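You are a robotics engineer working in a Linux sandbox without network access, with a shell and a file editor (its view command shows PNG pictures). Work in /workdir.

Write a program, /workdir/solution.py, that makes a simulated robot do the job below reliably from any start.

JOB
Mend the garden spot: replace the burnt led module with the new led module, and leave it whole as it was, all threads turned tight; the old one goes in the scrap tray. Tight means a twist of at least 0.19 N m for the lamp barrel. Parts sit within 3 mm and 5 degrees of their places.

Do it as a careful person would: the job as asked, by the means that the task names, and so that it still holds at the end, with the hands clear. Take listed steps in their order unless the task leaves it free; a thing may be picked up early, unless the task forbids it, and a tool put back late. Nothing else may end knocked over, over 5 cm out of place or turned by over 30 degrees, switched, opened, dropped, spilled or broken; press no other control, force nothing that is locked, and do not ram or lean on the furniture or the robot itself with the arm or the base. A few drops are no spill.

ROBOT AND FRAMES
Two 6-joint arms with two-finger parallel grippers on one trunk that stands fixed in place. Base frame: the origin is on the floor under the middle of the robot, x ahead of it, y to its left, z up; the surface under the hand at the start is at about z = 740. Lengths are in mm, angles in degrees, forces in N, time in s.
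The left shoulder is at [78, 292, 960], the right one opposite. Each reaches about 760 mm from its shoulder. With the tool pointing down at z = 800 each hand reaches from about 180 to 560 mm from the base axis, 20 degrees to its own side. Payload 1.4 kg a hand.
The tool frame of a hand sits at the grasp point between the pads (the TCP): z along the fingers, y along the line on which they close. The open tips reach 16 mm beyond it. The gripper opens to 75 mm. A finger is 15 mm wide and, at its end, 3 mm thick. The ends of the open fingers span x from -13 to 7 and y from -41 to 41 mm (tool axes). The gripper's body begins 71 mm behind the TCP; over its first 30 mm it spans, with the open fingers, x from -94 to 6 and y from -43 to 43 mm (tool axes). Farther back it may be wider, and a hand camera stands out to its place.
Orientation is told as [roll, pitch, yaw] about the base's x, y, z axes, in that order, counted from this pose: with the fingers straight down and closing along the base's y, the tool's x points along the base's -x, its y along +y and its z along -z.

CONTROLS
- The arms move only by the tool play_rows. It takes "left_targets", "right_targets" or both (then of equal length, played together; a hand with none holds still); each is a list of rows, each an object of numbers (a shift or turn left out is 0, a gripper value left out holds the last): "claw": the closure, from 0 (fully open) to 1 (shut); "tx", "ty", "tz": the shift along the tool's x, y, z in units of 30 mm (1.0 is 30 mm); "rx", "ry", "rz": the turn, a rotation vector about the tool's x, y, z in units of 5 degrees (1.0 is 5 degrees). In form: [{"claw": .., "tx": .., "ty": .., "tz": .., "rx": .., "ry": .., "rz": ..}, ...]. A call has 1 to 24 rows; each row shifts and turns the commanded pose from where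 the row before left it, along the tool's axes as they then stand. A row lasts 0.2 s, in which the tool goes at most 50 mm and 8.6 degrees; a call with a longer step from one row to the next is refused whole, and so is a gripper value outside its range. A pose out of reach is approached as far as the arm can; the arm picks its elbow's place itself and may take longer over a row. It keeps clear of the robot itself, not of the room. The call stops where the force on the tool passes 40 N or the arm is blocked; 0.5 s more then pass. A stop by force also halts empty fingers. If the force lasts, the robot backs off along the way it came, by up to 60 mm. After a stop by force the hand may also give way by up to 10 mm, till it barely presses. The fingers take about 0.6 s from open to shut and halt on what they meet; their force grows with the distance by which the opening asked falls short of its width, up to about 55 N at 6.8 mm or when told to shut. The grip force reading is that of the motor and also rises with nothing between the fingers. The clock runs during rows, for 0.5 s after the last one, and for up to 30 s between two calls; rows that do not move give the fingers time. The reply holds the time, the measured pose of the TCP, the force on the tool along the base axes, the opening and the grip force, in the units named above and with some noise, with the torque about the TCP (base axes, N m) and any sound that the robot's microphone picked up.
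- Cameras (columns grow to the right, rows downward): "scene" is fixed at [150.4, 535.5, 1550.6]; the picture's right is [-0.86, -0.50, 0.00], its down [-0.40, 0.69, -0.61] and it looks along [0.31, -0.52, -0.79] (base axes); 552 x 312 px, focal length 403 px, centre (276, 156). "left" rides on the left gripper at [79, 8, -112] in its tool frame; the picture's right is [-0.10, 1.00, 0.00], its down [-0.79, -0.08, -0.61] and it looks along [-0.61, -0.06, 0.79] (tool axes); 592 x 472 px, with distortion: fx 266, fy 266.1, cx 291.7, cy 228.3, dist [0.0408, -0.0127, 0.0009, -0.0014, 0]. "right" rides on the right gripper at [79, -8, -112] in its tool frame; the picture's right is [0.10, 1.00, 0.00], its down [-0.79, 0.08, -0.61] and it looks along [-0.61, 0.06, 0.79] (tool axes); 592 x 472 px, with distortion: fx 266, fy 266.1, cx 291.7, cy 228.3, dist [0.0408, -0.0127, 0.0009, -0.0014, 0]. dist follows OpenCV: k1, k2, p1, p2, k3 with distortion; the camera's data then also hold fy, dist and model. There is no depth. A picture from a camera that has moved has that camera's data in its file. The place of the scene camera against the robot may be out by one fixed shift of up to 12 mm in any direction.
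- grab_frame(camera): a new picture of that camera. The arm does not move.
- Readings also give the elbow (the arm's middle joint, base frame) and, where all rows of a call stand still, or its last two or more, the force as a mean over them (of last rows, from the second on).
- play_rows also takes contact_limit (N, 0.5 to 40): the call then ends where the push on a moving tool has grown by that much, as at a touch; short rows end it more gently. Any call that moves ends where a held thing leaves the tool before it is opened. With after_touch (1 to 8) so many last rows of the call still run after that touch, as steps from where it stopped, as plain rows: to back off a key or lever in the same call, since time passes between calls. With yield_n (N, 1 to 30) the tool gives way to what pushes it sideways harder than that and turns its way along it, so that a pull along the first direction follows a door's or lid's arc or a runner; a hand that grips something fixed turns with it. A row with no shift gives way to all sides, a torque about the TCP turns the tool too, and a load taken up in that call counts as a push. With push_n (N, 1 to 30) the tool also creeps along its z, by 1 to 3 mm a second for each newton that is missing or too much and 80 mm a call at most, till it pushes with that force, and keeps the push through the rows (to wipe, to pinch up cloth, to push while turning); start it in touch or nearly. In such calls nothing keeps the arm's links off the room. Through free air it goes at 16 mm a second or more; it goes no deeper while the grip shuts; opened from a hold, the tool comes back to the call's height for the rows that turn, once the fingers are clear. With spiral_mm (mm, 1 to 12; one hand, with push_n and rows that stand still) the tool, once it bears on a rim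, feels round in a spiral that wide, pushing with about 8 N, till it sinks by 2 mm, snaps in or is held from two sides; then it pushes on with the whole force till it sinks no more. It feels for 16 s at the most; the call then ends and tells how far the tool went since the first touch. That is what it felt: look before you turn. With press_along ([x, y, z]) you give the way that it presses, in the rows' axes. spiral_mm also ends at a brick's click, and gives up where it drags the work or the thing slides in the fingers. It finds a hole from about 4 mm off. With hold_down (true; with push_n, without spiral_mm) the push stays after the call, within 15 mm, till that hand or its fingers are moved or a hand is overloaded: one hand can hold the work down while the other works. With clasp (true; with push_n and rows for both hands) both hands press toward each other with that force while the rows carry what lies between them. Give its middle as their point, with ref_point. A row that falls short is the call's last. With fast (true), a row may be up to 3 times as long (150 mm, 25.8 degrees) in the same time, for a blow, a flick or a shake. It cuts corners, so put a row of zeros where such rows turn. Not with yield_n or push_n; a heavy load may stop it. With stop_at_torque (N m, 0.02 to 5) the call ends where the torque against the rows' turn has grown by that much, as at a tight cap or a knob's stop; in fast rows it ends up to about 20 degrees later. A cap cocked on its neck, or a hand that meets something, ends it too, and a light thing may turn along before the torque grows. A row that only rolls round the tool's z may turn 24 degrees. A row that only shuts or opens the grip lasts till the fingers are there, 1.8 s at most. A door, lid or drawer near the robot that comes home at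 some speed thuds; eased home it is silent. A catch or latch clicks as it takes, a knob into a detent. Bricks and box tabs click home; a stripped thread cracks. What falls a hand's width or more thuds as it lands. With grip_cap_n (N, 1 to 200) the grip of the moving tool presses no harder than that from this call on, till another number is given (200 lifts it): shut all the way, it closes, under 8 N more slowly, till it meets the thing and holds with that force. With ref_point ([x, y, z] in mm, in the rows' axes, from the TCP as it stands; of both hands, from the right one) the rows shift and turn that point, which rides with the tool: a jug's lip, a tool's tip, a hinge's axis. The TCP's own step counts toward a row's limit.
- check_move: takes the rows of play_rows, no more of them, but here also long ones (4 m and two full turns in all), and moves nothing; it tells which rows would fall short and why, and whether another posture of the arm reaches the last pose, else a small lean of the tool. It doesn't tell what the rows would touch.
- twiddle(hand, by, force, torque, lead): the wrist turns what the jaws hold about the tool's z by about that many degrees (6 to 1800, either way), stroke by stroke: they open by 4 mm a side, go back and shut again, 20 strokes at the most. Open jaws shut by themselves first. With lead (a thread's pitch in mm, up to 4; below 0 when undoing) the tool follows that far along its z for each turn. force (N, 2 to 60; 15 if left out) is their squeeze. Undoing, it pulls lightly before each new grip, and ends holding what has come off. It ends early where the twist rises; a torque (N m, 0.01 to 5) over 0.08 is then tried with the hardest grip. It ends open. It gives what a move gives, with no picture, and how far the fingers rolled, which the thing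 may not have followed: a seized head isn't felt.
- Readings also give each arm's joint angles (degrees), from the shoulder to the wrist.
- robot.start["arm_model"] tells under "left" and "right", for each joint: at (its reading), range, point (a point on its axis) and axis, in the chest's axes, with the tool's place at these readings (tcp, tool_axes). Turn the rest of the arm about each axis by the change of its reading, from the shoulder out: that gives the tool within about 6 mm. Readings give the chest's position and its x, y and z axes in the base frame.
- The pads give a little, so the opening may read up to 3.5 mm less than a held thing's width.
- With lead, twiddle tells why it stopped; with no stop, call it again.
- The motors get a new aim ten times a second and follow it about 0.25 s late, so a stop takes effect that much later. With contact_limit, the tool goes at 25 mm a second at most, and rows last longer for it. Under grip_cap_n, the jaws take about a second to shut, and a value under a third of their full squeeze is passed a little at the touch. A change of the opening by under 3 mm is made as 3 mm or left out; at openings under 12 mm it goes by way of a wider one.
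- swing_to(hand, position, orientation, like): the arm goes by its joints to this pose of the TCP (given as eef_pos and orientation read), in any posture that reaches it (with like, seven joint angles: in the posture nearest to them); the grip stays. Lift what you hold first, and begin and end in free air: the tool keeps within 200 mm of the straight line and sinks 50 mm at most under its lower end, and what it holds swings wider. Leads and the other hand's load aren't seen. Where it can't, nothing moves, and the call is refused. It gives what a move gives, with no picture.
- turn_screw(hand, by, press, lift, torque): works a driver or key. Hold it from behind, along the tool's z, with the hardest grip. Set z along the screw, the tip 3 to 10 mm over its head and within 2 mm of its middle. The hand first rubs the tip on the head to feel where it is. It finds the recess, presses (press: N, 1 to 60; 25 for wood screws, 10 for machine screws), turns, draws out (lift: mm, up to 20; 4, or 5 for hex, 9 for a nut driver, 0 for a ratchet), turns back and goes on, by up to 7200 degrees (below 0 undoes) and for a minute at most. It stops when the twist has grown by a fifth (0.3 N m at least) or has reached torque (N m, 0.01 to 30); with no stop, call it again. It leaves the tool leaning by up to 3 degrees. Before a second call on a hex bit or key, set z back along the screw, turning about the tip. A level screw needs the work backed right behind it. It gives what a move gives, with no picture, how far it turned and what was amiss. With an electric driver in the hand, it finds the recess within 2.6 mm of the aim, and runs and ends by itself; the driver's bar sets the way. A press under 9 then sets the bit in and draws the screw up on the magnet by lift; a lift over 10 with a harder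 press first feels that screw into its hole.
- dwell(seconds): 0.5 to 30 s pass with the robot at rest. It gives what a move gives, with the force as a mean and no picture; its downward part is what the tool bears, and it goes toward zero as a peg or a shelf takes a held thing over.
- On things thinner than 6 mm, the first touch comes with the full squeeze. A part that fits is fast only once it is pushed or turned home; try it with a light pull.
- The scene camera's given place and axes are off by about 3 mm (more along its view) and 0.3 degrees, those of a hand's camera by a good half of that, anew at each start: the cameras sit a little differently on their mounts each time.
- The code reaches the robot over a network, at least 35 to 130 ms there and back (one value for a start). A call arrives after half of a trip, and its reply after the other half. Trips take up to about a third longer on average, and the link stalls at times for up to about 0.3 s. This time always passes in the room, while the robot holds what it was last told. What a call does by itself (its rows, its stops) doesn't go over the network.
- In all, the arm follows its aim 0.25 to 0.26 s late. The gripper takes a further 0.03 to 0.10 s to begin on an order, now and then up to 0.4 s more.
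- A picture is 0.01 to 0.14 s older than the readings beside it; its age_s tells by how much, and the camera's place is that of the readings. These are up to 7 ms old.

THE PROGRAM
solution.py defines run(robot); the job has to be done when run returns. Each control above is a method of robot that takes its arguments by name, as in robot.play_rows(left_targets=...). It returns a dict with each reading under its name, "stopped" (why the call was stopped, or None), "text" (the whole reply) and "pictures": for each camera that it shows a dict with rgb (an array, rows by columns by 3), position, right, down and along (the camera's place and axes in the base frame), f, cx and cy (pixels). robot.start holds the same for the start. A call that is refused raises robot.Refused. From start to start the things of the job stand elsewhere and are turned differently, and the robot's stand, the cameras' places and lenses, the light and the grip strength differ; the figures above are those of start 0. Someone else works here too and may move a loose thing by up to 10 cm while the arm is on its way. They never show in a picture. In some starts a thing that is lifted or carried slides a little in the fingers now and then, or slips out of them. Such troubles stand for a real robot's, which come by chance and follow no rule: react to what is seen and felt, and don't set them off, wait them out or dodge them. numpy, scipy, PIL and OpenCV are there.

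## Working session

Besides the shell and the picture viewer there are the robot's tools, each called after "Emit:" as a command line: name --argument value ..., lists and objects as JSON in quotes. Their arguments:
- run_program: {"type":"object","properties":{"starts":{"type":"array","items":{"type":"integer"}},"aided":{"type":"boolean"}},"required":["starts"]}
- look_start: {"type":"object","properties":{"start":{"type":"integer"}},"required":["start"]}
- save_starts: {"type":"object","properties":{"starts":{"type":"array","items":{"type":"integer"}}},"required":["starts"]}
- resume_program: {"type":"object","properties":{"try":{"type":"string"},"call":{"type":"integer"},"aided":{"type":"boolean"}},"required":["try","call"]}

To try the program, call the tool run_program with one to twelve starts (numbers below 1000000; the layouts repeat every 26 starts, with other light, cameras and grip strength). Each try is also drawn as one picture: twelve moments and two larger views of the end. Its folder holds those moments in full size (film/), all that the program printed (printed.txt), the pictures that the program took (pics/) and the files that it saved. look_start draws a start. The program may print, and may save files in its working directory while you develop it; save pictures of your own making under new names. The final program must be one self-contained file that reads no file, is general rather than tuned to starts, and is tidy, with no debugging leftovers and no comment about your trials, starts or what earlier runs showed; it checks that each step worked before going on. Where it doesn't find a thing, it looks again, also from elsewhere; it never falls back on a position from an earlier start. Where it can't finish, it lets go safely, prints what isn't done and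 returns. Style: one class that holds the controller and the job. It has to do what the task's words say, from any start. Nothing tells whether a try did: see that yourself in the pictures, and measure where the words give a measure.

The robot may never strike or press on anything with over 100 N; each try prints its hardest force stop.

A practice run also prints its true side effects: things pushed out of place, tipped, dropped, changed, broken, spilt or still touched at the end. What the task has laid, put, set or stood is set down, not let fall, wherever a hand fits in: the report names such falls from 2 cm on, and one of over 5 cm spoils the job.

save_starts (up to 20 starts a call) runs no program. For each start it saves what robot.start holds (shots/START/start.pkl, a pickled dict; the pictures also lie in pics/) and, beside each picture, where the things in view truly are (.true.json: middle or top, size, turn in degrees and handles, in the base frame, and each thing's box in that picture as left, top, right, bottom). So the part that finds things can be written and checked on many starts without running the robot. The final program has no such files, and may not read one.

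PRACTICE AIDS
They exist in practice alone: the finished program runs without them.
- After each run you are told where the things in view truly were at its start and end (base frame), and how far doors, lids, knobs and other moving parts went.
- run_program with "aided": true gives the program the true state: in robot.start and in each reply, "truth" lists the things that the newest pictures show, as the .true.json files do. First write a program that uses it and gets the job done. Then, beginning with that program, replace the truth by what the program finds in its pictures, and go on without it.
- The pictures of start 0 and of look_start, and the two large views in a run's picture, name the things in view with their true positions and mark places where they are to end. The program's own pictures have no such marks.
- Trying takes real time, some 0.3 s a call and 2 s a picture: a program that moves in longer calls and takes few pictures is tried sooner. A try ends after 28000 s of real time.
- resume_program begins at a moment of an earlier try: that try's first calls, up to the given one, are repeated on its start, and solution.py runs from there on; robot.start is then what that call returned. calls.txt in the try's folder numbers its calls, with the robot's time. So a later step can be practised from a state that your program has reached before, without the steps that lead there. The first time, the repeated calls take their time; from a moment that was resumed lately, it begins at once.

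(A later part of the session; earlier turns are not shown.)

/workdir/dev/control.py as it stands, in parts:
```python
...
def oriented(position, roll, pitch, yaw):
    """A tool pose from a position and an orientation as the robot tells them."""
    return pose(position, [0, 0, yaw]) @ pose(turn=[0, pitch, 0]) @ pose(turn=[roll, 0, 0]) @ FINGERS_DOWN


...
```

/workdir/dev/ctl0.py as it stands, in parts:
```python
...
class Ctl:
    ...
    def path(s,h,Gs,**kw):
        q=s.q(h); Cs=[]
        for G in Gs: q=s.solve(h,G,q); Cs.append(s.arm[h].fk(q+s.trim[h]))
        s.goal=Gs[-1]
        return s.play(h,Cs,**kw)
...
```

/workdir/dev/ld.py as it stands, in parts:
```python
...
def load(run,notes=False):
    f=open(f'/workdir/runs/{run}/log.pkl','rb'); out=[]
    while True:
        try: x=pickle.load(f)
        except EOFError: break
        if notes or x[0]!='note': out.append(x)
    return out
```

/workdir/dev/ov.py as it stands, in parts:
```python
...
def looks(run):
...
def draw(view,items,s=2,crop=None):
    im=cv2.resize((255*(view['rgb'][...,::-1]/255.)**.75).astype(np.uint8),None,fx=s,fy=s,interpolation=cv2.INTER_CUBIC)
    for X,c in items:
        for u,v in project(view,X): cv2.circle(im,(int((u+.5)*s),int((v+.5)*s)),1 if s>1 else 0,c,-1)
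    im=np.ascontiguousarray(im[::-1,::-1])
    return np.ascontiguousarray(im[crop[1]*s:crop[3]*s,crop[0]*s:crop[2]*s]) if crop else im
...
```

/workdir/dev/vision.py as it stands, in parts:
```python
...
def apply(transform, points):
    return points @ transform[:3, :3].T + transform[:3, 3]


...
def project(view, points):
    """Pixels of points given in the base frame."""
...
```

```bash
cd /workdir/dev; cat > g3.py <<'E'
# true slides of held parts, from the logs of aided runs
import sys,glob,os,pickle
exec(open('vision.py').read()+open('control.py').read())
np.set_printoptions(precision=1, suppress=True, linewidth=220)
def each(path):
    with open(path,'rb') as f:
        while True:
            try: yield pickle.load(f)
            except EOFError: return
for d in sorted(sum([glob.glob('/workdir/runs/%s*'%a) for a in sys.argv[1:]],[])):
    n=0; last={}; out=[]
    for name,kw,r in each(d+'/log.pkl'):
        if name in('note','start'): continue
        n+=1
        if name=='grab_frame' or not r.get('truth'): continue
        if name!='play_rows': continue
        T={t['name']:t for t in r['truth'] if 'centre' in t}
        for h in('left','right'):
            tool=oriented(r[h+'_eef_pos'],*r[h+'_orientation'])
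            cur={}
            if r[h+'_grasp_force']>8:
                for k,t in T.items():
                    if any(s in k for s in('barrel','reflector','led')):
                        rel=apply(inv(tool),np.array(t['centre'],float))
                        w={'barrel':54,'reflector':43,'led':28}[[s for s in('barrel','reflector','led') if s in k][0]]
                        if norm(rel)<60 and abs(r[h+'_finger_gap']-w)<5: cur[k]=rel
            for k,rel in cur.items():
                if (h,k) in last and norm(rel-last[h,k][0])>5 : out.append('   #%d %s %s %s -> %s  (#%d) z=%d'%(n,h,k,last[h,k][0],rel,last[h,k][1],T[k]['centre'][2]))
                last[h,k]=rel,n
            if r[h+'_grasp_force']<8:
                for key in [x for x in last if x[0]==h]: del last[key]
    print(os.path.basename(d)); 
    if out: print('\n'.join(out))
E
python g3.py 029 028 | cut -c1-150
```

```text
028_start10
   #57 left lamp barrel [ 7.9 -0.6 13.9] -> [-3.4  5.3 14.4]  (#56) z=828
   #61 left lamp barrel [ 7.3 -0.5 12.2] -> [-4.6  4.8 13.7]  (#60) z=828
   #66 left lamp barrel [ 7.6 -0.6 13.5] -> [-4.6  5.5 13.8]  (#65) z=829
   #71 left lamp barrel [ 7.9 -0.9 13.6] -> [-2.9  5.  15.1]  (#70) z=829
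   #75 left lamp barrel [ 7.3 -0.9 14.2] -> [-4.1  5.3 14.7]  (#74) z=830
   #80 left lamp barrel [ 6.6 -0.9 13.7] -> [-4.5  5.  15.2]  (#79) z=830
   #84 left lamp barrel [ 6.7 -1.  14.1] -> [-4.1  4.9 14.2]  (#83) z=831
   #88 left lamp barrel [ 7.4 -1.  12.3] -> [-3.7  4.9 13.5]  (#87) z=832
   #116 left lamp barrel [ 2.1  5.3 12.3] -> [-3.4  3.9 11.3]  (#113) z=816
   #195 right burnt led module [ 3.1  2.4 14.9] -> [ 3.7  0.1 10.5]  (#192) z=791
   #233 left led module [ 2.5 -4.3 15.8] -> [ 3.2  5.  15.2]  (#230) z=833
   #272 left beam reflector [ 7.5 11.   8.9] -> [4.3 6.6 8. ]  (#269) z=846
   #311 left lamp barrel [-4.5  4.1 14.2] -> [ 5.9  5.6 12.9]  (#308) z=914
   #353 left lamp barrel [-3.8  4.7 15.8] -> [ 8.8 -1.5 13.7]  (#352) z=831
   #360 left lamp barrel [-4.6  4.3 14.6] -> [ 6.7 -1.7 14.1]  (#359) z=830
   #367 left lamp barrel [-3.6  4.5 16.3] -> [ 6.9 -1.8 15.8]  (#366) z=829
   #372 left lamp barrel [-4.2  4.2 15.2] -> [ 7.2 -1.6 13.7]  (#371) z=829
   #377 left lamp barrel [-4.5  4.2 15. ] -> [ 6.5 -1.4 14.3]  (#376) z=828
   #381 left lamp barrel [-3.7  4.5 15.2] -> [ 7.7 -2.  13.5]  (#380) z=828
   #385 left lamp barrel [-2.8  4.4 14.6] -> [ 7.4  1.5 13.2]  (#384) z=827
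028_start13
   #179 right burnt led module [ 9.6 -3.7 20.7] -> [ 5.8 -1.1 15.1]  (#176) z=895
028_start14
   #59 left lamp barrel [ 0.9  0.5 10.9] -> [-3.2  0.1 14.1]  (#58) z=828
   #63 left lamp barrel [ 0.9  0.5 11.3] -> [-3.2  0.1 15. ]  (#62) z=828
   #70 left lamp barrel [ 1.8  0.7 12.8] -> [-3.3  0.5 15.5]  (#69) z=829
   #75 left lamp barrel [ 2.3  0.6 10.4] -> [-3.1 -0.1 14.3]  (#74) z=829
   #79 left lamp barrel [ 1.8  0.5 10.9] -> [-3.4  0.2 14. ]  (#78) z=830
   #84 left lamp barrel [ 3.1  0.1 10.6] -> [-1.6  0.1 14.5]  (#83) z=830
   #88 left lamp barrel [ 1.7  0.5 11.4] -> [-2.7 -0.  14.3]  (#87) z=831
   #92 left lamp barrel [ 1.3  0.3 11.4] -> [-3.1 -0.5 14.1]  (#91) z=832
   #116 left lamp barrel [-1.   0.9 15.3] -> [ 3.1  3.1 10.7]  (#113) z=853
   #174 right burnt led module [  7.2 -10.9  19.1] -> [ 0.5  2.1 15.7]  (#171) z=893
   #293 left lamp barrel [ 2.3  3.5 11.9] -> [-2.1  0.8 12.1]  (#290) z=817
028_start15
   #54 left lamp barrel [10.6  6.6 17.5] -> [-10.   11.   18.8]  (#53) z=828
   #58 left lamp barrel [ 9.7  6.5 17. ] -> [-9.8 10.9 19.5]  (#57) z=828
   #63 left lamp barrel [10.7  6.5 17.6] -> [-9.9 11.2 19. ]  (#62) z=829
   #67 left lamp barrel [10.2  7.  17.6] -> [-9.4 10.5 19.8]  (#66) z=829
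   #71 left lamp barrel [11.4  6.7 18.6] -> [-9.3 10.7 19.6]  (#70) z=830
   #75 left lamp barrel [ 9.9  6.6 17.8] -> [-9.6 10.5 20.1]  (#74) z=830
   #81 left lamp barrel [10.9  6.6 17.4] -> [-9.6 11.  19.1]  (#80) z=831
   #86 left lamp barrel [10.4  6.5 16.8] -> [-8.9 10.5 18.8]  (#85) z=832
   #110 left lamp barrel [ 1.2 14.6 17.7] -> [12.  13.  15.4]  (#107) z=813
   #138 left beam reflector [-0.4 15.5 12.4] -> [ 2.5 19.7 14.9]  (#135) z=793
   #167 right burnt led module [ 0.7 -8.9 17.4] -> [ 0.8 -0.7 14.5]  (#164) z=894
   #208 left led module [ 1.2  6.7 16.5] -> [ 2.6 16.3 19.6]  (#205) z=836
   #247 left beam reflector [ 4.9 22.5 15.6] -> [ 1.9 15.1 12.9]  (#244) z=847
   #286 left lamp barrel [11.5 12.6 16. ] -> [-2.3 11.8 18. ]  (#283) z=915
   #327 left lamp barrel [-8.7  9.3 20.7] -> [11.3  5.3 18.5]  (#326) z=831
   #331 left lamp barrel [-9.5  9.2 19.5] -> [12.4  5.7 18.2]  (#330) z=830
   #335 left lamp barrel [-9.6  9.2 20.6] -> [11.9  5.6 19.1]  (#334) z=829
   #340 left lamp barrel [-8.7  9.7 22.8] -> [12.   5.2 20.8]  (#339) z=829
   #344 left lamp barrel [-8.6  9.2 22. ] -> [12.8  5.8 20.2]  (#343) z=828
   #348 left lamp barrel [-8.5  9.2 20.8] -> [12.6  5.4 18.4]  (#347) z=828
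   #352 left lamp barrel [-8.2  9.3 19.9] -> [10.2 11.  17.5]  (#351) z=827
028_start16
   #171 right burnt led module [-0.7 11.7 13.4] -> [ 4.1  1.7 13.3]  (#168) z=896
   #174 right burnt led module [ 4.1  1.7 13.3] -> [1.3 2.4 8.4]  (#171) z=793
028_start3
   #59 left lamp barrel [-12.1   1.7  10. ] -> [ 5.7 -2.9 11.7]  (#58) z=828
   #64 left lamp barrel [-12.4   1.7  11.2] -> [ 5.6 -3.1 13.9]  (#63) z=828
   #68 left lamp barrel [-12.9   1.4  11.2] -> [ 5.7 -3.  12.4]  (#67) z=829
   #73 left lamp barrel [-12.9   1.9  11.7] -> [ 5.  -3.1 14.3]  (#72) z=829
   #77 left lamp barrel [-12.6   1.7  11.6] -> [ 5.3 -2.9 13.3]  (#76) z=830
   #81 left lamp barrel [-12.3   1.7  11.2] -> [ 5.6 -3.2 13.7]  (#80) z=830
   #85 left lamp barrel [-11.8   1.9  11.8] -> [ 5.9 -3.1 13.1]  (#84) z=831
   #89 left lamp barrel [-12.    1.8  11. ] -> [ 5.8 -2.6 12.8]  (#88) z=832
   #141 left beam reflector [-3.9 -6.6  8.2] -> [-1.8 -1.3  5.6]  (#138) z=799
   #171 right burnt led module [11.6 -7.4 18.7] -> [ 5.  -3.9 16.2]  (#168) z=891
   #212 left led module [ 0.4  1.9 14.8] -> [-2.5 -6.9 14.7]  (#209) z=829
   #254 left beam reflector [-1.7 -1.1  8.2] -> [-3.  -7.4  8.9]  (#251) z=842
   #293 left lamp barrel [ 4.5 -1.5 12.8] -> [-7.6 -4.6 13.9]  (#290) z=856
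   #294 left lamp barrel [-7.6 -4.6 13.9] -> [-11.5  -1.4  12. ]  (#293) z=812
   #327 left lamp barrel [-12.   -0.4  12.6] -> [-5.6 -2.1 12.5]  (#324) z=816
   #360 left lamp barrel [-5.5 -2.8 12.2] -> [-9.6 -6.7 12.6]  (#357) z=811
   #393 left lamp barrel [-9.3 -4.5 14.4] -> [ 5.8 -1.3 13.6]  (#390) z=859
028_start5
   #72 left lamp barrel [-5.8  0.8 13. ] -> [ 2.2 -3.3 15.1]  (#71) z=828
   #77 left lamp barrel [-6.5  0.6 12.5] -> [ 1.5 -3.5 15. ]  (#76) z=828
   #82 left lamp barrel [-6.1  0.8 12.3] -> [ 1.4 -3.3 14.3]  (#81) z=829
   #86 left lamp barrel [-6.1  0.4 11.8] -> [ 1.4 -3.3 14.4]  (#85) z=829
   #90 left lamp barrel [-6.8  0.6 12.6] -> [ 1.  -3.4 14.1]  (#89) z=830
   #94 left lamp barrel [-6.7  0.8 12.3] -> [ 1.  -3.7 14.8]  (#93) z=830
   #98 left lamp barrel [-7.   1.  12.4] -> [ 0.7 -3.6 14.1]  (#97) z=831
   #103 left lamp barrel [-6.7  0.9 12.4] -> [ 0.7 -2.9 13.7]  (#102) z=832
   #127 left lamp barrel [-3.6 -4.4 14.2] -> [ 1.6 -2.3 11.8]  (#124) z=815
   #185 right burnt led module [ 5.5 -4.1 17.3] -> [ 1.6 -1.1 14. ]  (#182) z=893
   #226 left led module [-1.3  1.  16.1] -> [-3.1 -4.4 17.5]  (#223) z=829
   #345 left lamp barrel [ 0.9 -2.5 15.4] -> [-4.8  1.7 13. ]  (#344) z=831
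   #349 left lamp barrel [ 0.4 -2.5 14.9] -> [-5.2  1.8 12. ]  (#348) z=831
   #353 left lamp barrel [ 1.1 -2.6 15. ] -> [-5.5  2.1 13.1]  (#352) z=830
   #358 left lamp barrel [ 0.6 -2.3 14.3] -> [-5.3  1.7 13. ]  (#357) z=829
   #362 left lamp barrel [ 1.2 -2.3 15.1] -> [-5.1  2.  12.4]  (#361) z=829
   #366 left lamp barrel [ 0.8 -2.4 13.8] -> [-5.4  2.  12.4]  (#365) z=828
   #370 left lamp barrel [ 0.9 -2.1 14.8] -> [-5.3  2.  13. ]  (#369) z=827
028_start8
   #56 left lamp barrel [-3.3  0.4 12.5] -> [-1.4 -3.5 15.3]  (#55) z=828
   #63 left lamp barrel [-4.  -0.  10.8] -> [-1.6 -3.7 14.3]  (#62) z=828
   #72 left lamp barrel [-2.7 -0.1  9.9] -> [-0.9 -3.5 14. ]  (#71) z=829
   #77 left lamp barrel [-2.7  0.1 10.5] -> [-0.7 -3.6 13.5]  (#76) z=830
   #81 left lamp barrel [-2.5  0.2 10.6] -> [-1.4 -3.6 14.3]  (#80) z=830
   #85 left lamp barrel [-2.5  0.4 10.8] -> [-1.1 -3.7 13.9]  (#84) z=831
   #89 left lamp barrel [-2.3  0.1 10.5] -> [-1.6 -3.8 14.6]  (#88) z=831
   #212 left led module [-0.5  1.2 15.8] -> [-2.9 -3.3 15.1]  (#209) z=829
   #363 left lamp barrel [ 0.4 -3.4 14.4] -> [-0.6  0.4 10.8]  (#362) z=831
   #372 left lamp barrel [-0.8 -2.9 14.6] -> [-2.2  0.5 10.9]  (#371) z=830
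   #380 left lamp barrel [-0.2 -3.1 14.3] -> [-2.1  0.5 11. ]  (#379) z=828
   #384 left lamp barrel [-0.4 -2.9 14.6] -> [-1.9  0.5 10.4]  (#383) z=828
029_start19
   #52 left lamp barrel [11.6 -1.4 18.7] -> [-4.   7.  17.7]  (#51) z=828
   #56 left lamp barrel [11.6 -1.  15.8] -> [-4.6  6.7 16.3]  (#55) z=828
   #60 left lamp barrel [10.9 -1.3 17.2] -> [-4.8  6.6 16.3]  (#59) z=829
   #64 left lamp barrel [11.1 -1.3 15.7] -> [-5.2  6.7 16.4]  (#63) z=829
   #70 left lamp barrel [10.9 -1.1 15.5] -> [-4.7  6.6 15.3]  (#69) z=830
   #74 left lamp barrel [11.  -1.2 16.1] -> [-5.3  6.6 16.9]  (#73) z=830
   #79 left lamp barrel [12.1 -1.6 17.5] -> [-4.2  6.9 16.5]  (#78) z=831
   #83 left lamp barrel [11.3 -1.7 16.8] -> [-4.6  6.7 16.2]  (#82) z=832
   #102 left lamp barrel [-2.2  8.  15. ] -> [ 0.2  8.7 31.1]  (#101) z=851
   #206 left led module [ 4.5  0.8 16.9] -> [ 6.9  8.8 17. ]  (#203) z=829
   #253 left beam reflector [ 6.5 14.5  8.8] -> [2.2 9.3 7.8]  (#250) z=846
   #331 left lamp barrel [-6.6  6.3 17.9] -> [12.1 -2.5 17.2]  (#330) z=831
   #338 left lamp barrel [-6.2  5.8 15.7] -> [12.3 -2.3 17.1]  (#337) z=830
   #344 left lamp barrel [-6.1  5.7 17.2] -> [11.6 -2.  17.9]  (#343) z=829
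   #351 left lamp barrel [-4.8  5.8 17.5] -> [12.3 -2.1 17. ]  (#350) z=829
   #357 left lamp barrel [-6.2  5.9 16.3] -> [12.  -2.3 16.6]  (#356) z=828
   #362 left lamp barrel [-6.6  6.  17.4] -> [11.4 -2.5 18. ]  (#361) z=827
   #369 left lamp barrel [-5.7  5.8 19.4] -> [10.8  3.8 17.6]  (#368) z=827
029_start20
   #60 left lamp barrel [ 3.9 -0.1 13.9] -> [-1.3  2.4 14. ]  (#59) z=828
   #66 left lamp barrel [ 3.7 -0.1 14.3] -> [-2.   2.5 15.6]  (#65) z=828
   #70 left lamp barrel [ 3.5 -0.5 14.2] -> [-2.1  2.4 14.6]  (#69) z=829
   #74 left lamp barrel [ 4.  -0.4 15.2] -> [-1.5  2.3 16.1]  (#73) z=829
   #80 left lamp barrel [ 4.1 -0.2 14.6] -> [-1.2  2.4 14.8]  (#79) z=830
   #84 left lamp barrel [ 3.7 -0.3 14.2] -> [-1.9  2.4 15.2]  (#83) z=830
   #88 left lamp barrel [ 5.  -0.4 15.2] -> [-1.9  2.9 15.3]  (#87) z=831
   #93 left lamp barrel [ 3.4 -0.6 14.4] -> [-2.4  2.7 14.6]  (#92) z=832
   #117 left lamp barrel [-1.2  3.  16. ] -> [ 3.8  1.1 15. ]  (#114) z=810
   #174 right burnt led module [ 5.  -8.2 16.3] -> [ 1.6 -0.4 14.6]  (#171) z=893
   #293 left lamp barrel [ 5.3  2.3 14.9] -> [ 0.1  1.4 14.8]  (#290) z=915
   #334 left lamp barrel [-1.6  2.3 17.2] -> [ 4.7 -0.6 15.9]  (#333) z=831
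   #341 left lamp barrel [-1.8  2.3 16.2] -> [ 5.3 -0.2 16.1]  (#340) z=830
   #346 left lamp barrel [-3.5  2.2 16.1] -> [ 3.7 -0.4 16.5]  (#345) z=829
   #353 left lamp barrel [-2.6  2.2 16.6] -> [ 4.5 -0.2 15.6]  (#352) z=829
   #358 left lamp barrel [-3.4  2.1 15.8] -> [ 3.3 -0.1 15.2]  (#357) z=828
   #364 left lamp barrel [-2.2  2.2 16.7] -> [ 2.6 -0.6 15.6]  (#363) z=828
029_start21
   #55 left lamp barrel [12.1 -1.6 17.2] -> [-5.4  5.8 18.2]  (#54) z=828
   #60 left lamp barrel [11.  -1.8 15.1] -> [-6.2  5.7 17.7]  (#59) z=828
   #64 left lamp barrel [11.6 -2.1 15.8] -> [-5.9  5.8 16.9]  (#63) z=829
   #71 left lamp barrel [12.8 -1.7 15.1] -> [-4.8  5.9 17.2]  (#70) z=829
   #76 left lamp barrel [11.5 -1.8 16.5] -> [-6.2  5.9 17.5]  (#75) z=830
   #81 left lamp barrel [12.  -2.1 15.7] -> [-5.6  5.8 18.2]  (#80) z=830
   #85 left lamp barrel [11.8 -2.  16.3] -> [-5.9  5.9 17.6]  (#84) z=831
   #90 left lamp barrel [11.8 -1.8 16.5] -> [-5.2  5.8 18.6]  (#89) z=831
   #118 left lamp barrel [-1.8  8.  14.5] -> [-5.1  2.8 14.8]  (#115) z=815
   #194 right burnt led module [-1.2  7.2 14.1] -> [ 2.1  2.2 15.7]  (#191) z=891
   #197 right burnt led module [ 2.1  2.2 15.7] -> [ 0.2  3.7 11.2]  (#194) z=791
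   #235 left led module [ 2.  -1.6 17. ] -> [ 4.3  8.7 16.7]  (#232) z=834
   #274 left beam reflector [ 6.5 13.2 10.7] -> [4.6 8.  8.9]  (#271) z=847
   #313 left lamp barrel [-6.3  3.9 17.7] -> [-1.8  8.6 17.3]  (#310) z=912
   #352 left lamp barrel [-8.   5.1 18.3] -> [12.4 -3.  16.8]  (#351) z=831
   #356 left lamp barrel [-7.6  5.  17.3] -> [11.7 -2.6 16.1]  (#355) z=830
   #360 left lamp barrel [-7.6  5.1 18.8] -> [11.4 -2.7 17.7]  (#359) z=830
   #364 left lamp barrel [-7.6  5.1 17.3] -> [11.2 -2.7 16.3]  (#363) z=829
   #368 left lamp barrel [-7.8  5.1 17.6] -> [11.5 -3.  15.7]  (#367) z=829
   #372 left lamp barrel [-7.5  4.9 17. ] -> [11.1 -2.9 16. ]  (#371) z=828
   #376 left lamp barrel [-7.7  4.9 18. ] -> [10.8 -3.  16.7]  (#375) z=827
   #380 left lamp barrel [-7.3  5.  18.5] -> [ 0.3  9.  15.8]  (#379) z=827
029_start22
   #60 left lamp barrel [-5.5 -2.7 14.3] -> [ 0.  -3.6 14.2]  (#59) z=828
   #74 left lamp barrel [-3.9 -2.9 15.4] -> [ 2.1 -3.8 15.2]  (#73) z=829
   #80 left lamp barrel [-5.1 -2.7 15.2] -> [ 0.7 -3.4 14.4]  (#79) z=830
   #84 left lamp barrel [-5.2 -2.6 14.9] -> [ 0.3 -3.7 15. ]  (#83) z=830
   #92 left lamp barrel [-5.  -2.7 16.2] -> [ 0.1 -3.4 16.4]  (#91) z=831
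   #181 right burnt led module [-4.1  4.  19.9] -> [-0.8  1.1 15.7]  (#178) z=892
   #222 left led module [-2.  -1.  14.8] -> [-2.  -5.7 18.1]  (#219) z=833
   #355 left lamp barrel [ 1.1 -3.1 16.3] -> [-3.9 -2.3 16.2]  (#354) z=831
   #361 left lamp barrel [ 2.5 -3.4 15.5] -> [-3.2 -2.5 16.9]  (#360) z=830
   #365 left lamp barrel [ 2.  -3.  17.5] -> [-3.6 -2.2 18.5]  (#364) z=829
   #369 left lamp barrel [ 2.3 -3.1 17.1] -> [-2.9 -2.3 17.2]  (#368) z=829
   #377 left lamp barrel [ 1.  -2.9 16.3] -> [-4.1 -2.3 16.4]  (#376) z=828
   #381 left lamp barrel [ 2.5 -2.9 15.3] -> [-3.3 -4.  16.9]  (#380) z=827
029_start23
   #53 left lamp barrel [ 6.1 -1.2 13.2] -> [-5.2  5.5 15.8]  (#52) z=827
   #57 left lamp barrel [ 6.6 -0.9 14. ] -> [-6.   5.4 17. ]  (#56) z=828
   #62 left lamp barrel [ 7.8 -1.5 16. ] -> [-4.4  5.4 17.5]  (#61) z=829
   #66 left lamp barrel [ 6.8 -1.  13.7] -> [-4.9  5.2 16.7]  (#65) z=829
   #70 left lamp barrel [ 9. -1. 18.] -> [-4.5  5.4 19.8]  (#69) z=830
   #77 left lamp barrel [ 7.3 -1.8 15.7] -> [-3.8  5.5 17.8]  (#76) z=830
   #81 left lamp barrel [ 6.5 -0.7 11.8] -> [-6.   5.2 13.9]  (#80) z=831
   #85 left lamp barrel [ 6.9 -0.8 12.4] -> [-4.3  4.9 14.1]  (#84) z=832
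   #331 left lamp barrel [-2.4  3.9 18.8] -> [ 6.8 -2.7 16.5]  (#330) z=831
   #338 left lamp barrel [-2.5  3.8 18.6] -> [ 6.4 -2.4 17.2]  (#337) z=830
   #344 left lamp barrel [-3.   3.7 19.1] -> [ 6.4 -2.  17.4]  (#343) z=829
   #351 left lamp barrel [-2.5  3.7 16.6] -> [ 7.2 -2.4 14.2]  (#350) z=829
   #355 left lamp barrel [-3.   3.9 17.4] -> [ 5.8 -2.4 16.8]  (#354) z=828
   #359 left lamp barrel [-3.2  3.9 18.9] -> [ 6.4 -2.5 17.7]  (#358) z=827
   #365 left lamp barrel [-2.5  3.7 17.8] -> [ 7.1  1.9 16. ]  (#364) z=827
029_start25
   #81 left lamp barrel [ 2.1  1.6 17.4] -> [-3.7  1.4 17.5]  (#80) z=831
   #86 left lamp barrel [ 1.8  1.5 15.2] -> [-3.6  1.6 15.9]  (#85) z=832
   #295 left lamp barrel [ 4.5  5.3 15.3] -> [ 2.4  0.4 15.3]  (#292) z=914
   #360 left lamp barrel [-2.8  1.7 17.4] -> [ 2.2  0.9 16.4]  (#359) z=828
029_start29
   #59 left lamp barrel [-12.1   2.   11.6] -> [ 5.5 -3.1 13.3]  (#58) z=828
   #64 left lamp barrel [-11.6   1.9  10.9] -> [ 5.9 -2.9 13.6]  (#63) z=828
   #68 left lamp barrel [-11.5   1.6  12. ] -> [ 6.5 -2.9 13.7]  (#67) z=829
   #74 left lamp barrel [-11.2   1.5  11.7] -> [ 7.5 -2.7 14.7]  (#73) z=829
   #81 left lamp barrel [-12.3   2.1  13.4] -> [ 5.7 -3.2 15.1]  (#80) z=830
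   #85 left lamp barrel [-10.4   2.1  13. ] -> [ 6.9 -2.9 15.6]  (#84) z=830
   #92 left lamp barrel [-11.2   1.5  11.9] -> [ 6.9 -2.9 14. ]  (#91) z=831
   #97 left lamp barrel [-11.2   2.2  12.6] -> [ 5.9 -3.5 14.1]  (#96) z=832
   #149 left beam reflector [-4.7 -6.5  9.6] -> [-2.1 -1.9  7.7]  (#146) z=799
   #186 right burnt led module [ 7.6 -8.3 20.2] -> [ 1.6 -3.1 16.1]  (#183) z=892
   #227 left led module [ 0.4  2.4 17.9] -> [-3.1 -7.1 17.1]  (#224) z=829
   #266 left beam reflector [-1.2 -0.2  9.7] -> [-3.2 -6.8  9.9]  (#263) z=841
   #345 left lamp barrel [ 6.1 -0.9 14.4] -> [-12.    3.3  12. ]  (#344) z=831
   #350 left lamp barrel [ 6.1 -1.1 13.6] -> [-12.8   3.1  11.9]  (#349) z=830
   #355 left lamp barrel [ 7.4 -0.9 14. ] -> [-10.8   3.7  12.3]  (#354) z=829
   #360 left lamp barrel [ 6.6 -0.8 14.2] -> [-12.6   3.   11.6]  (#359) z=829
   #364 left lamp barrel [ 5.8 -0.8 13.4] -> [-12.6   3.4  12.1]  (#363) z=828
   #368 left lamp barrel [ 7.  -1.  14.9] -> [-10.8   3.5  12. ]  (#367) z=828
   #372 left lamp barrel [ 6.6 -0.8 13.2] -> [-10.5  -1.5  12.9]  (#371) z=827
029_start40
   #60 left lamp barrel [ 1.7  0.5 11.4] -> [-2.6  0.2 14.3]  (#59) z=828
   #64 left lamp barrel [ 2.3  0.7 10.5] -> [-1.8 -0.2 14.6]  (#63) z=828
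   #68 left lamp barrel [ 1.5  0.3 11. ] -> [-2.8 -0.3 14.5]  (#67) z=829
   #73 left lamp barrel [ 2.2  0.2 11.3] -> [-1.8 -0.4 15.5]  (#72) z=829
   #77 left lamp barrel [ 1.3  0.1 12.5] -> [-3.   0.1 15.1]  (#76) z=830
   #81 left lamp barrel [ 1.8  0.7 12. ] -> [-3.1 -0.  15.9]  (#80) z=830
   #85 left lamp barrel [ 1.5  0.2 12.7] -> [-3.1 -0.2 15.6]  (#84) z=831
   #89 left lamp barrel [ 3.2  0.3 10.8] -> [-2.2 -0.2 14.1]  (#88) z=832
   #170 right burnt led module [  7.3 -10.4  20.4] -> [ 1.1  2.2 15.8]  (#167) z=892
   #292 left lamp barrel [ 2.3  3.3 10.7] -> [-1.2 -1.1 13.1]  (#289) z=918
   #333 left lamp barrel [-1.4  0.1 14.9] -> [ 3.3  0.5 12.1]  (#332) z=831
   #340 left lamp barrel [-2.2 -0.3 15.5] -> [ 1.9  0.6 12.3]  (#339) z=830
   #345 left lamp barrel [-1.  -0.2 14.6] -> [ 3.   0.2 10.9]  (#344) z=830
   #355 left lamp barrel [-1.4 -0.2 16. ] -> [ 3.5  0.8 12.8]  (#354) z=828
   #359 left lamp barrel [-2.3 -0.2 14.7] -> [ 1.6  0.4 11.1]  (#358) z=828
   #363 left lamp barrel [-1.5 -0.  14.1] -> [ 2.5  0.3 10.8]  (#362) z=827
029_start43
029_start44
   #66 left lamp barrel [13.7 -3.1 18.4] -> [-7.7 10.7 23.1]  (#65) z=828
   #71 left lamp barrel [15.4 -2.6 15.7] -> [-8.6 11.2 21.6]  (#70) z=828
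   #75 left lamp barrel [13.9 -2.2 14.8] -> [-9.1 10.7 19.7]  (#74) z=829
   #82 left lamp barrel [15.5 -2.5 17.1] -> [-8.1 11.3 22.9]  (#81) z=829
   #86 left lamp barrel [15.6 -2.4 15.8] -> [-8.9 11.2 20.6]  (#85) z=830
   #93 left lamp barrel [15.  -3.  16.3] -> [-7.7 11.3 22.4]  (#92) z=830
   #97 left lamp barrel [16.  -2.7 19.3] -> [-7.8 11.4 24.2]  (#96) z=831
   #101 left lamp barrel [15.2 -2.6 18. ] -> [-7.5 10.6 22.5]  (#100) z=834
   #223 left led module [ 6.1  6.7 19.6] -> [10.7 12.  19.7]  (#220) z=836
   #301 left lamp barrel [12.8 15.  18. ] -> [11.7  9.3 17.6]  (#298) z=915
   #340 left lamp barrel [-6.9  9.4 22.1] -> [16.3 -4.3 17.7]  (#339) z=831
   #347 left lamp barrel [-6.1  8.4 22.1] -> [14.9 -4.4 17.4]  (#346) z=830
   #352 left lamp barrel [-6.7  9.2 21.8] -> [14.7 -4.1 16.5]  (#351) z=830
   #358 left lamp barrel [-7.2  9.1 21.7] -> [14.7 -4.4 18.1]  (#357) z=829
   #364 left lamp barrel [-7.   8.9 20.5] -> [14.4 -4.3 16.6]  (#363) z=828
   #369 left lamp barrel [-6.4  8.7 21.3] -> [14.1 -4.1 16.5]  (#368) z=828
   #373 left lamp barrel [-7.2  8.5 22.4] -> [13.6 -4.1 18.2]  (#372) z=827
029_start52
   #52 left lamp barrel [ 5.6  0.6 17.8] -> [-1.   4.6 16.7]  (#51) z=828
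   #59 left lamp barrel [ 7.   0.3 17.9] -> [-0.   5.7 18. ]  (#58) z=828
   #65 left lamp barrel [ 6.4 -0.2 17.6] -> [ 0.5  5.1 16.9]  (#64) z=829
   #70 left lamp barrel [ 6.   0.4 16.1] -> [-0.5  5.  16.3]  (#69) z=829
   #75 left lamp barrel [ 7.   0.2 18.6] -> [ 0.7  5.5 17.7]  (#74) z=830
   #81 left lamp barrel [ 6.2  0.2 17.1] -> [-0.8  5.2 17. ]  (#80) z=830
   #88 left lamp barrel [ 6.8  0.4 18.8] -> [-0.9  5.  17.9]  (#87) z=831
   #95 left lamp barrel [ 6.3  0.1 17.6] -> [ 1.4  4.6 17.4]  (#94) z=831
   #241 left led module [ 6.1 -2.5 19.8] -> [ 6.6  4.8 18.3]  (#238) z=835
   #374 left lamp barrel [-1.6  4.6 19.4] -> [ 3.5 -0.6 17.9]  (#373) z=831
   #378 left lamp barrel [-0.2  4.6 16.2] -> [ 4.2 -0.6 16.5]  (#377) z=830
   #384 left lamp barrel [-1.   4.6 16.7] -> [ 4.5 -0.7 17.2]  (#383) z=829
   #388 left lamp barrel [-0.1  4.4 17.5] -> [ 4.3 -0.6 16.5]  (#387) z=829
   #392 left lamp barrel [-0.3  4.3 16.6] -> [ 4.  -0.3 16.7]  (#391) z=828
   #397 left lamp barrel [ 0.5  5.  18.7] -> [ 5.7 -0.5 18.7]  (#396) z=827
   #404 left lamp barrel [ 1.1  4.8 17.9] -> [ 5.8  1.7 17.3]  (#403) z=827
029_start58
   #72 left lamp barrel [-6.8 -8.3 20. ] -> [ 4.4 -1.6 13.3]  (#71) z=828
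   #77 left lamp barrel [-6.1 -8.5 19.3] -> [ 4.4 -1.7 13.8]  (#76) z=828
   #82 left lamp barrel [-5.4 -8.7 20.7] -> [ 5.8 -1.9 14.3]  (#81) z=829
   #86 left lamp barrel [-6.  -8.5 19.3] -> [ 5.1 -1.8 14.1]  (#85) z=829
   #91 left lamp barrel [-5.6 -8.5 21.1] -> [ 4.5 -1.7 14.4]  (#90) z=830
   #95 left lamp barrel [-5.4 -8.4 18.9] -> [ 5.4 -1.6 13.8]  (#94) z=830
   #99 left lamp barrel [-6.2 -8.5 19.5] -> [ 3.7 -1.4 13.6]  (#98) z=831
   #103 left lamp barrel [-5.7 -8.5 19.4] -> [ 5.2 -2.2 13.2]  (#102) z=832
   #127 left lamp barrel [ 8.2 -2.5 13. ] -> [ -2.4 -11.9  17.6]  (#124) z=907
   #310 left lamp barrel [ -3.7 -10.8  18.1] -> [ 7.1 -6.4 13.7]  (#307) z=915
   #351 left lamp barrel [ 5.1 -0.4 13.5] -> [-6.5 -7.9 21.4]  (#350) z=831
   #355 left lamp barrel [ 5.3 -0.4 13.3] -> [-7.4 -8.  20.5]  (#354) z=830
   #359 left lamp barrel [ 4.8 -0.4 14.1] -> [-6.8 -7.8 19.8]  (#358) z=830
   #363 left lamp barrel [ 5.1 -0.5 13.4] -> [-6.2 -8.  20.7]  (#362) z=829
   #367 left lamp barrel [ 4.4 -0.1 13.5] -> [-7.2 -7.9 20.4]  (#366) z=828
   #371 left lamp barrel [ 4.4 -0.4 14.1] -> [-6.6 -7.8 19.9]  (#370) z=828
   #376 left lamp barrel [ 4.8 -0.3 13.8] -> [-6.6 -8.  20.7]  (#375) z=827
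```

```bash
cd /workdir/dev; sed -i 's/norm(rel-last\[h,k\]\[0\])>5 /abs(rel-last[h,k][0])[2]>8.5 /' g3.py; cat > g4.py <<'E'
# start and end truth of the parts
import sys,glob,os,pickle,numpy as np
def each(path):
    with open(path,'rb') as f:
        while True:
            try: yield pickle.load(f)
            except EOFError: return
for d in sorted(sum([glob.glob('/workdir/runs/%s*'%a) for a in sys.argv[1:]],[])):
    first={}; last={}
    for name,kw,r in each(d+'/log.pkl'):
        for t in (r.get('truth') or []):
            if 'centre' in t: first.setdefault(t['name'],t); last[t['name']]=t
    print(os.path.basename(d),' | '.join('%s %d>%d t%d'%(k[:9],first[k]['yaw'],last[k]['yaw'],last[k]['tilt']) for k in sorted(first) if any(s in k for s in('lens','louvre','reflector','led','barrel'))))
E
python g4.py 029; python - <<'E'
exec(open('/workdir/dev/ov.py').read().split("if __name__")[0])
K=looks('029_start19'); print(sorted(K))
ims=[]
for n in (106,122,125,134):
    if n in K: ims.append(draw(K[n]['view'],[],2,(150,100,450,400)))
cv2.imwrite('/workdir/pics/z.png',np.hstack(ims[:3]))
E
```

```text
029_start19 beam refl -90>-90 t0 | burnt led -90>-109 t0 | daylight  -90>-89 t0 | honeycomb -90>-89 t0 | lamp barr -90>-54 t0 | led modul -96>-121 t0
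029_start20 beam refl -90>-89 t0 | burnt led -90>-120 t0 | daylight  -90>-90 t0 | honeycomb -90>-90 t0 | lamp barr -90>-23 t0 | led modul -84>-121 t0
029_start21 beam refl -90>-94 t0 | burnt led -90>-121 t0 | daylight  -90>-95 t0 | honeycomb -90>-94 t0 | lamp barr -90>-137 t0 | led modul -123>-159 t0
029_start22 beam refl -90>-88 t0 | burnt led -90>-132 t0 | daylight  -90>-89 t0 | honeycomb -90>-89 t0 | lamp barr -90>-49 t0 | led modul -108>-157 t0
029_start23 beam refl -90>-88 t0 | burnt led -90>-130 t0 | daylight  -90>-88 t0 | honeycomb -90>-88 t0 | lamp barr -90>-50 t0 | led modul -77>-102 t0
029_start25 beam refl -90>-89 t0 | burnt led -90>-137 t0 | daylight  -90>-89 t0 | honeycomb -90>-89 t0 | lamp barr -90>-62 t0 | led modul -101>-143 t0
029_start29 beam refl -90>-89 t0 | burnt led -90>-111 t0 | daylight  -90>-89 t0 | honeycomb -90>-89 t0 | lamp barr -90>-53 t0 | led modul -121>-159 t0
029_start40 beam refl -90>-90 t0 | burnt led -90>-132 t0 | daylight  -90>-92 t0 | honeycomb -90>-93 t0 | lamp barr -90>-76 t0 | led modul -67>-106 t0
029_start43 beam refl -89>-88 t0 | burnt led -90>-123 t0 | daylight  -90>-88 t0 | honeycomb -90>-87 t0 | lamp barr -90>-53 t0 | led modul -110>-143 t0
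029_start44 beam refl -89>-90 t0 | burnt led -90>-141 t0 | daylight  -90>-90 t0 | honeycomb -90>-89 t0 | lamp barr -90>-90 t0 | led modul -84>-115 t0
029_start52 beam refl -90>-91 t0 | burnt led -90>-118 t0 | daylight  -90>-91 t0 | honeycomb -90>-91 t0 | lamp barr -90>-39 t0 | led modul -92>-126 t0
029_start58 beam refl -90>-91 t0 | burnt led -90>-141 t0 | daylight  -90>-92 t0 | honeycomb -90>-93 t0 | lamp barr -90>-90 t0 | led modul -54>-75 t0
[8, 11, 14, 17, 20, 27, 30, 33, 36, 39, 43, 47, 90, 94, 99, 106, 109, 114, 120, 124, 129, 134, 137, 142, 150, 154, 159, 164, 167, 170, 175, 180, 183, 187, 191, 195, 200, 205, 208, 213, 221, 227, 231, 234, 238, 242, 247, 252, 255, 260, 266, 270, 273, 277, 281, 286, 291, 294, 299, 305, 309, 314, 318, 322, 326, 392]
```

View /workdir/pics/z.png

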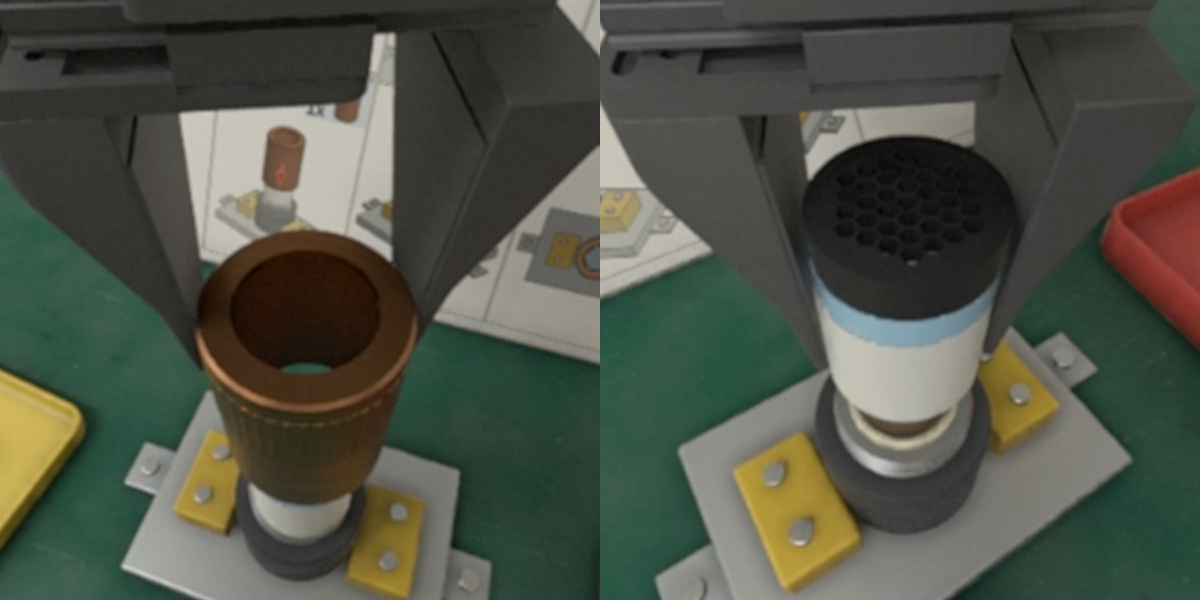

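```bash
cd /workdir/dev; python - <<'E'
exec(open('/workdir/dev/ov.py').read().split("if __name__")[0])
K=looks('029_start19')
ims=[]
for n,name in ((150,'burnt led'),(159,'burnt led'),(195,'new led'),(200,'new led'),(205,'new led'),(227,'new led')):
    k=K[n]; c=project(k['view'],apply(k['all'][name],np.array([0,0,8.])))
    u,v=int(c[0]),int(c[1]); im=k['pic']['rgb'][max(0,v-40):v+40,max(0,u-40):u+40][::-1,::-1,::-1]
    ims.append(cv2.resize(np.ascontiguousarray(im),(400,400),interpolation=cv2.INTER_CUBIC))
cv2.imwrite('/workdir/pics/z.png',np.vstack([np.hstack(ims[:3]),np.hstack(ims[3:])]))
E
```

```text
(no output)
```

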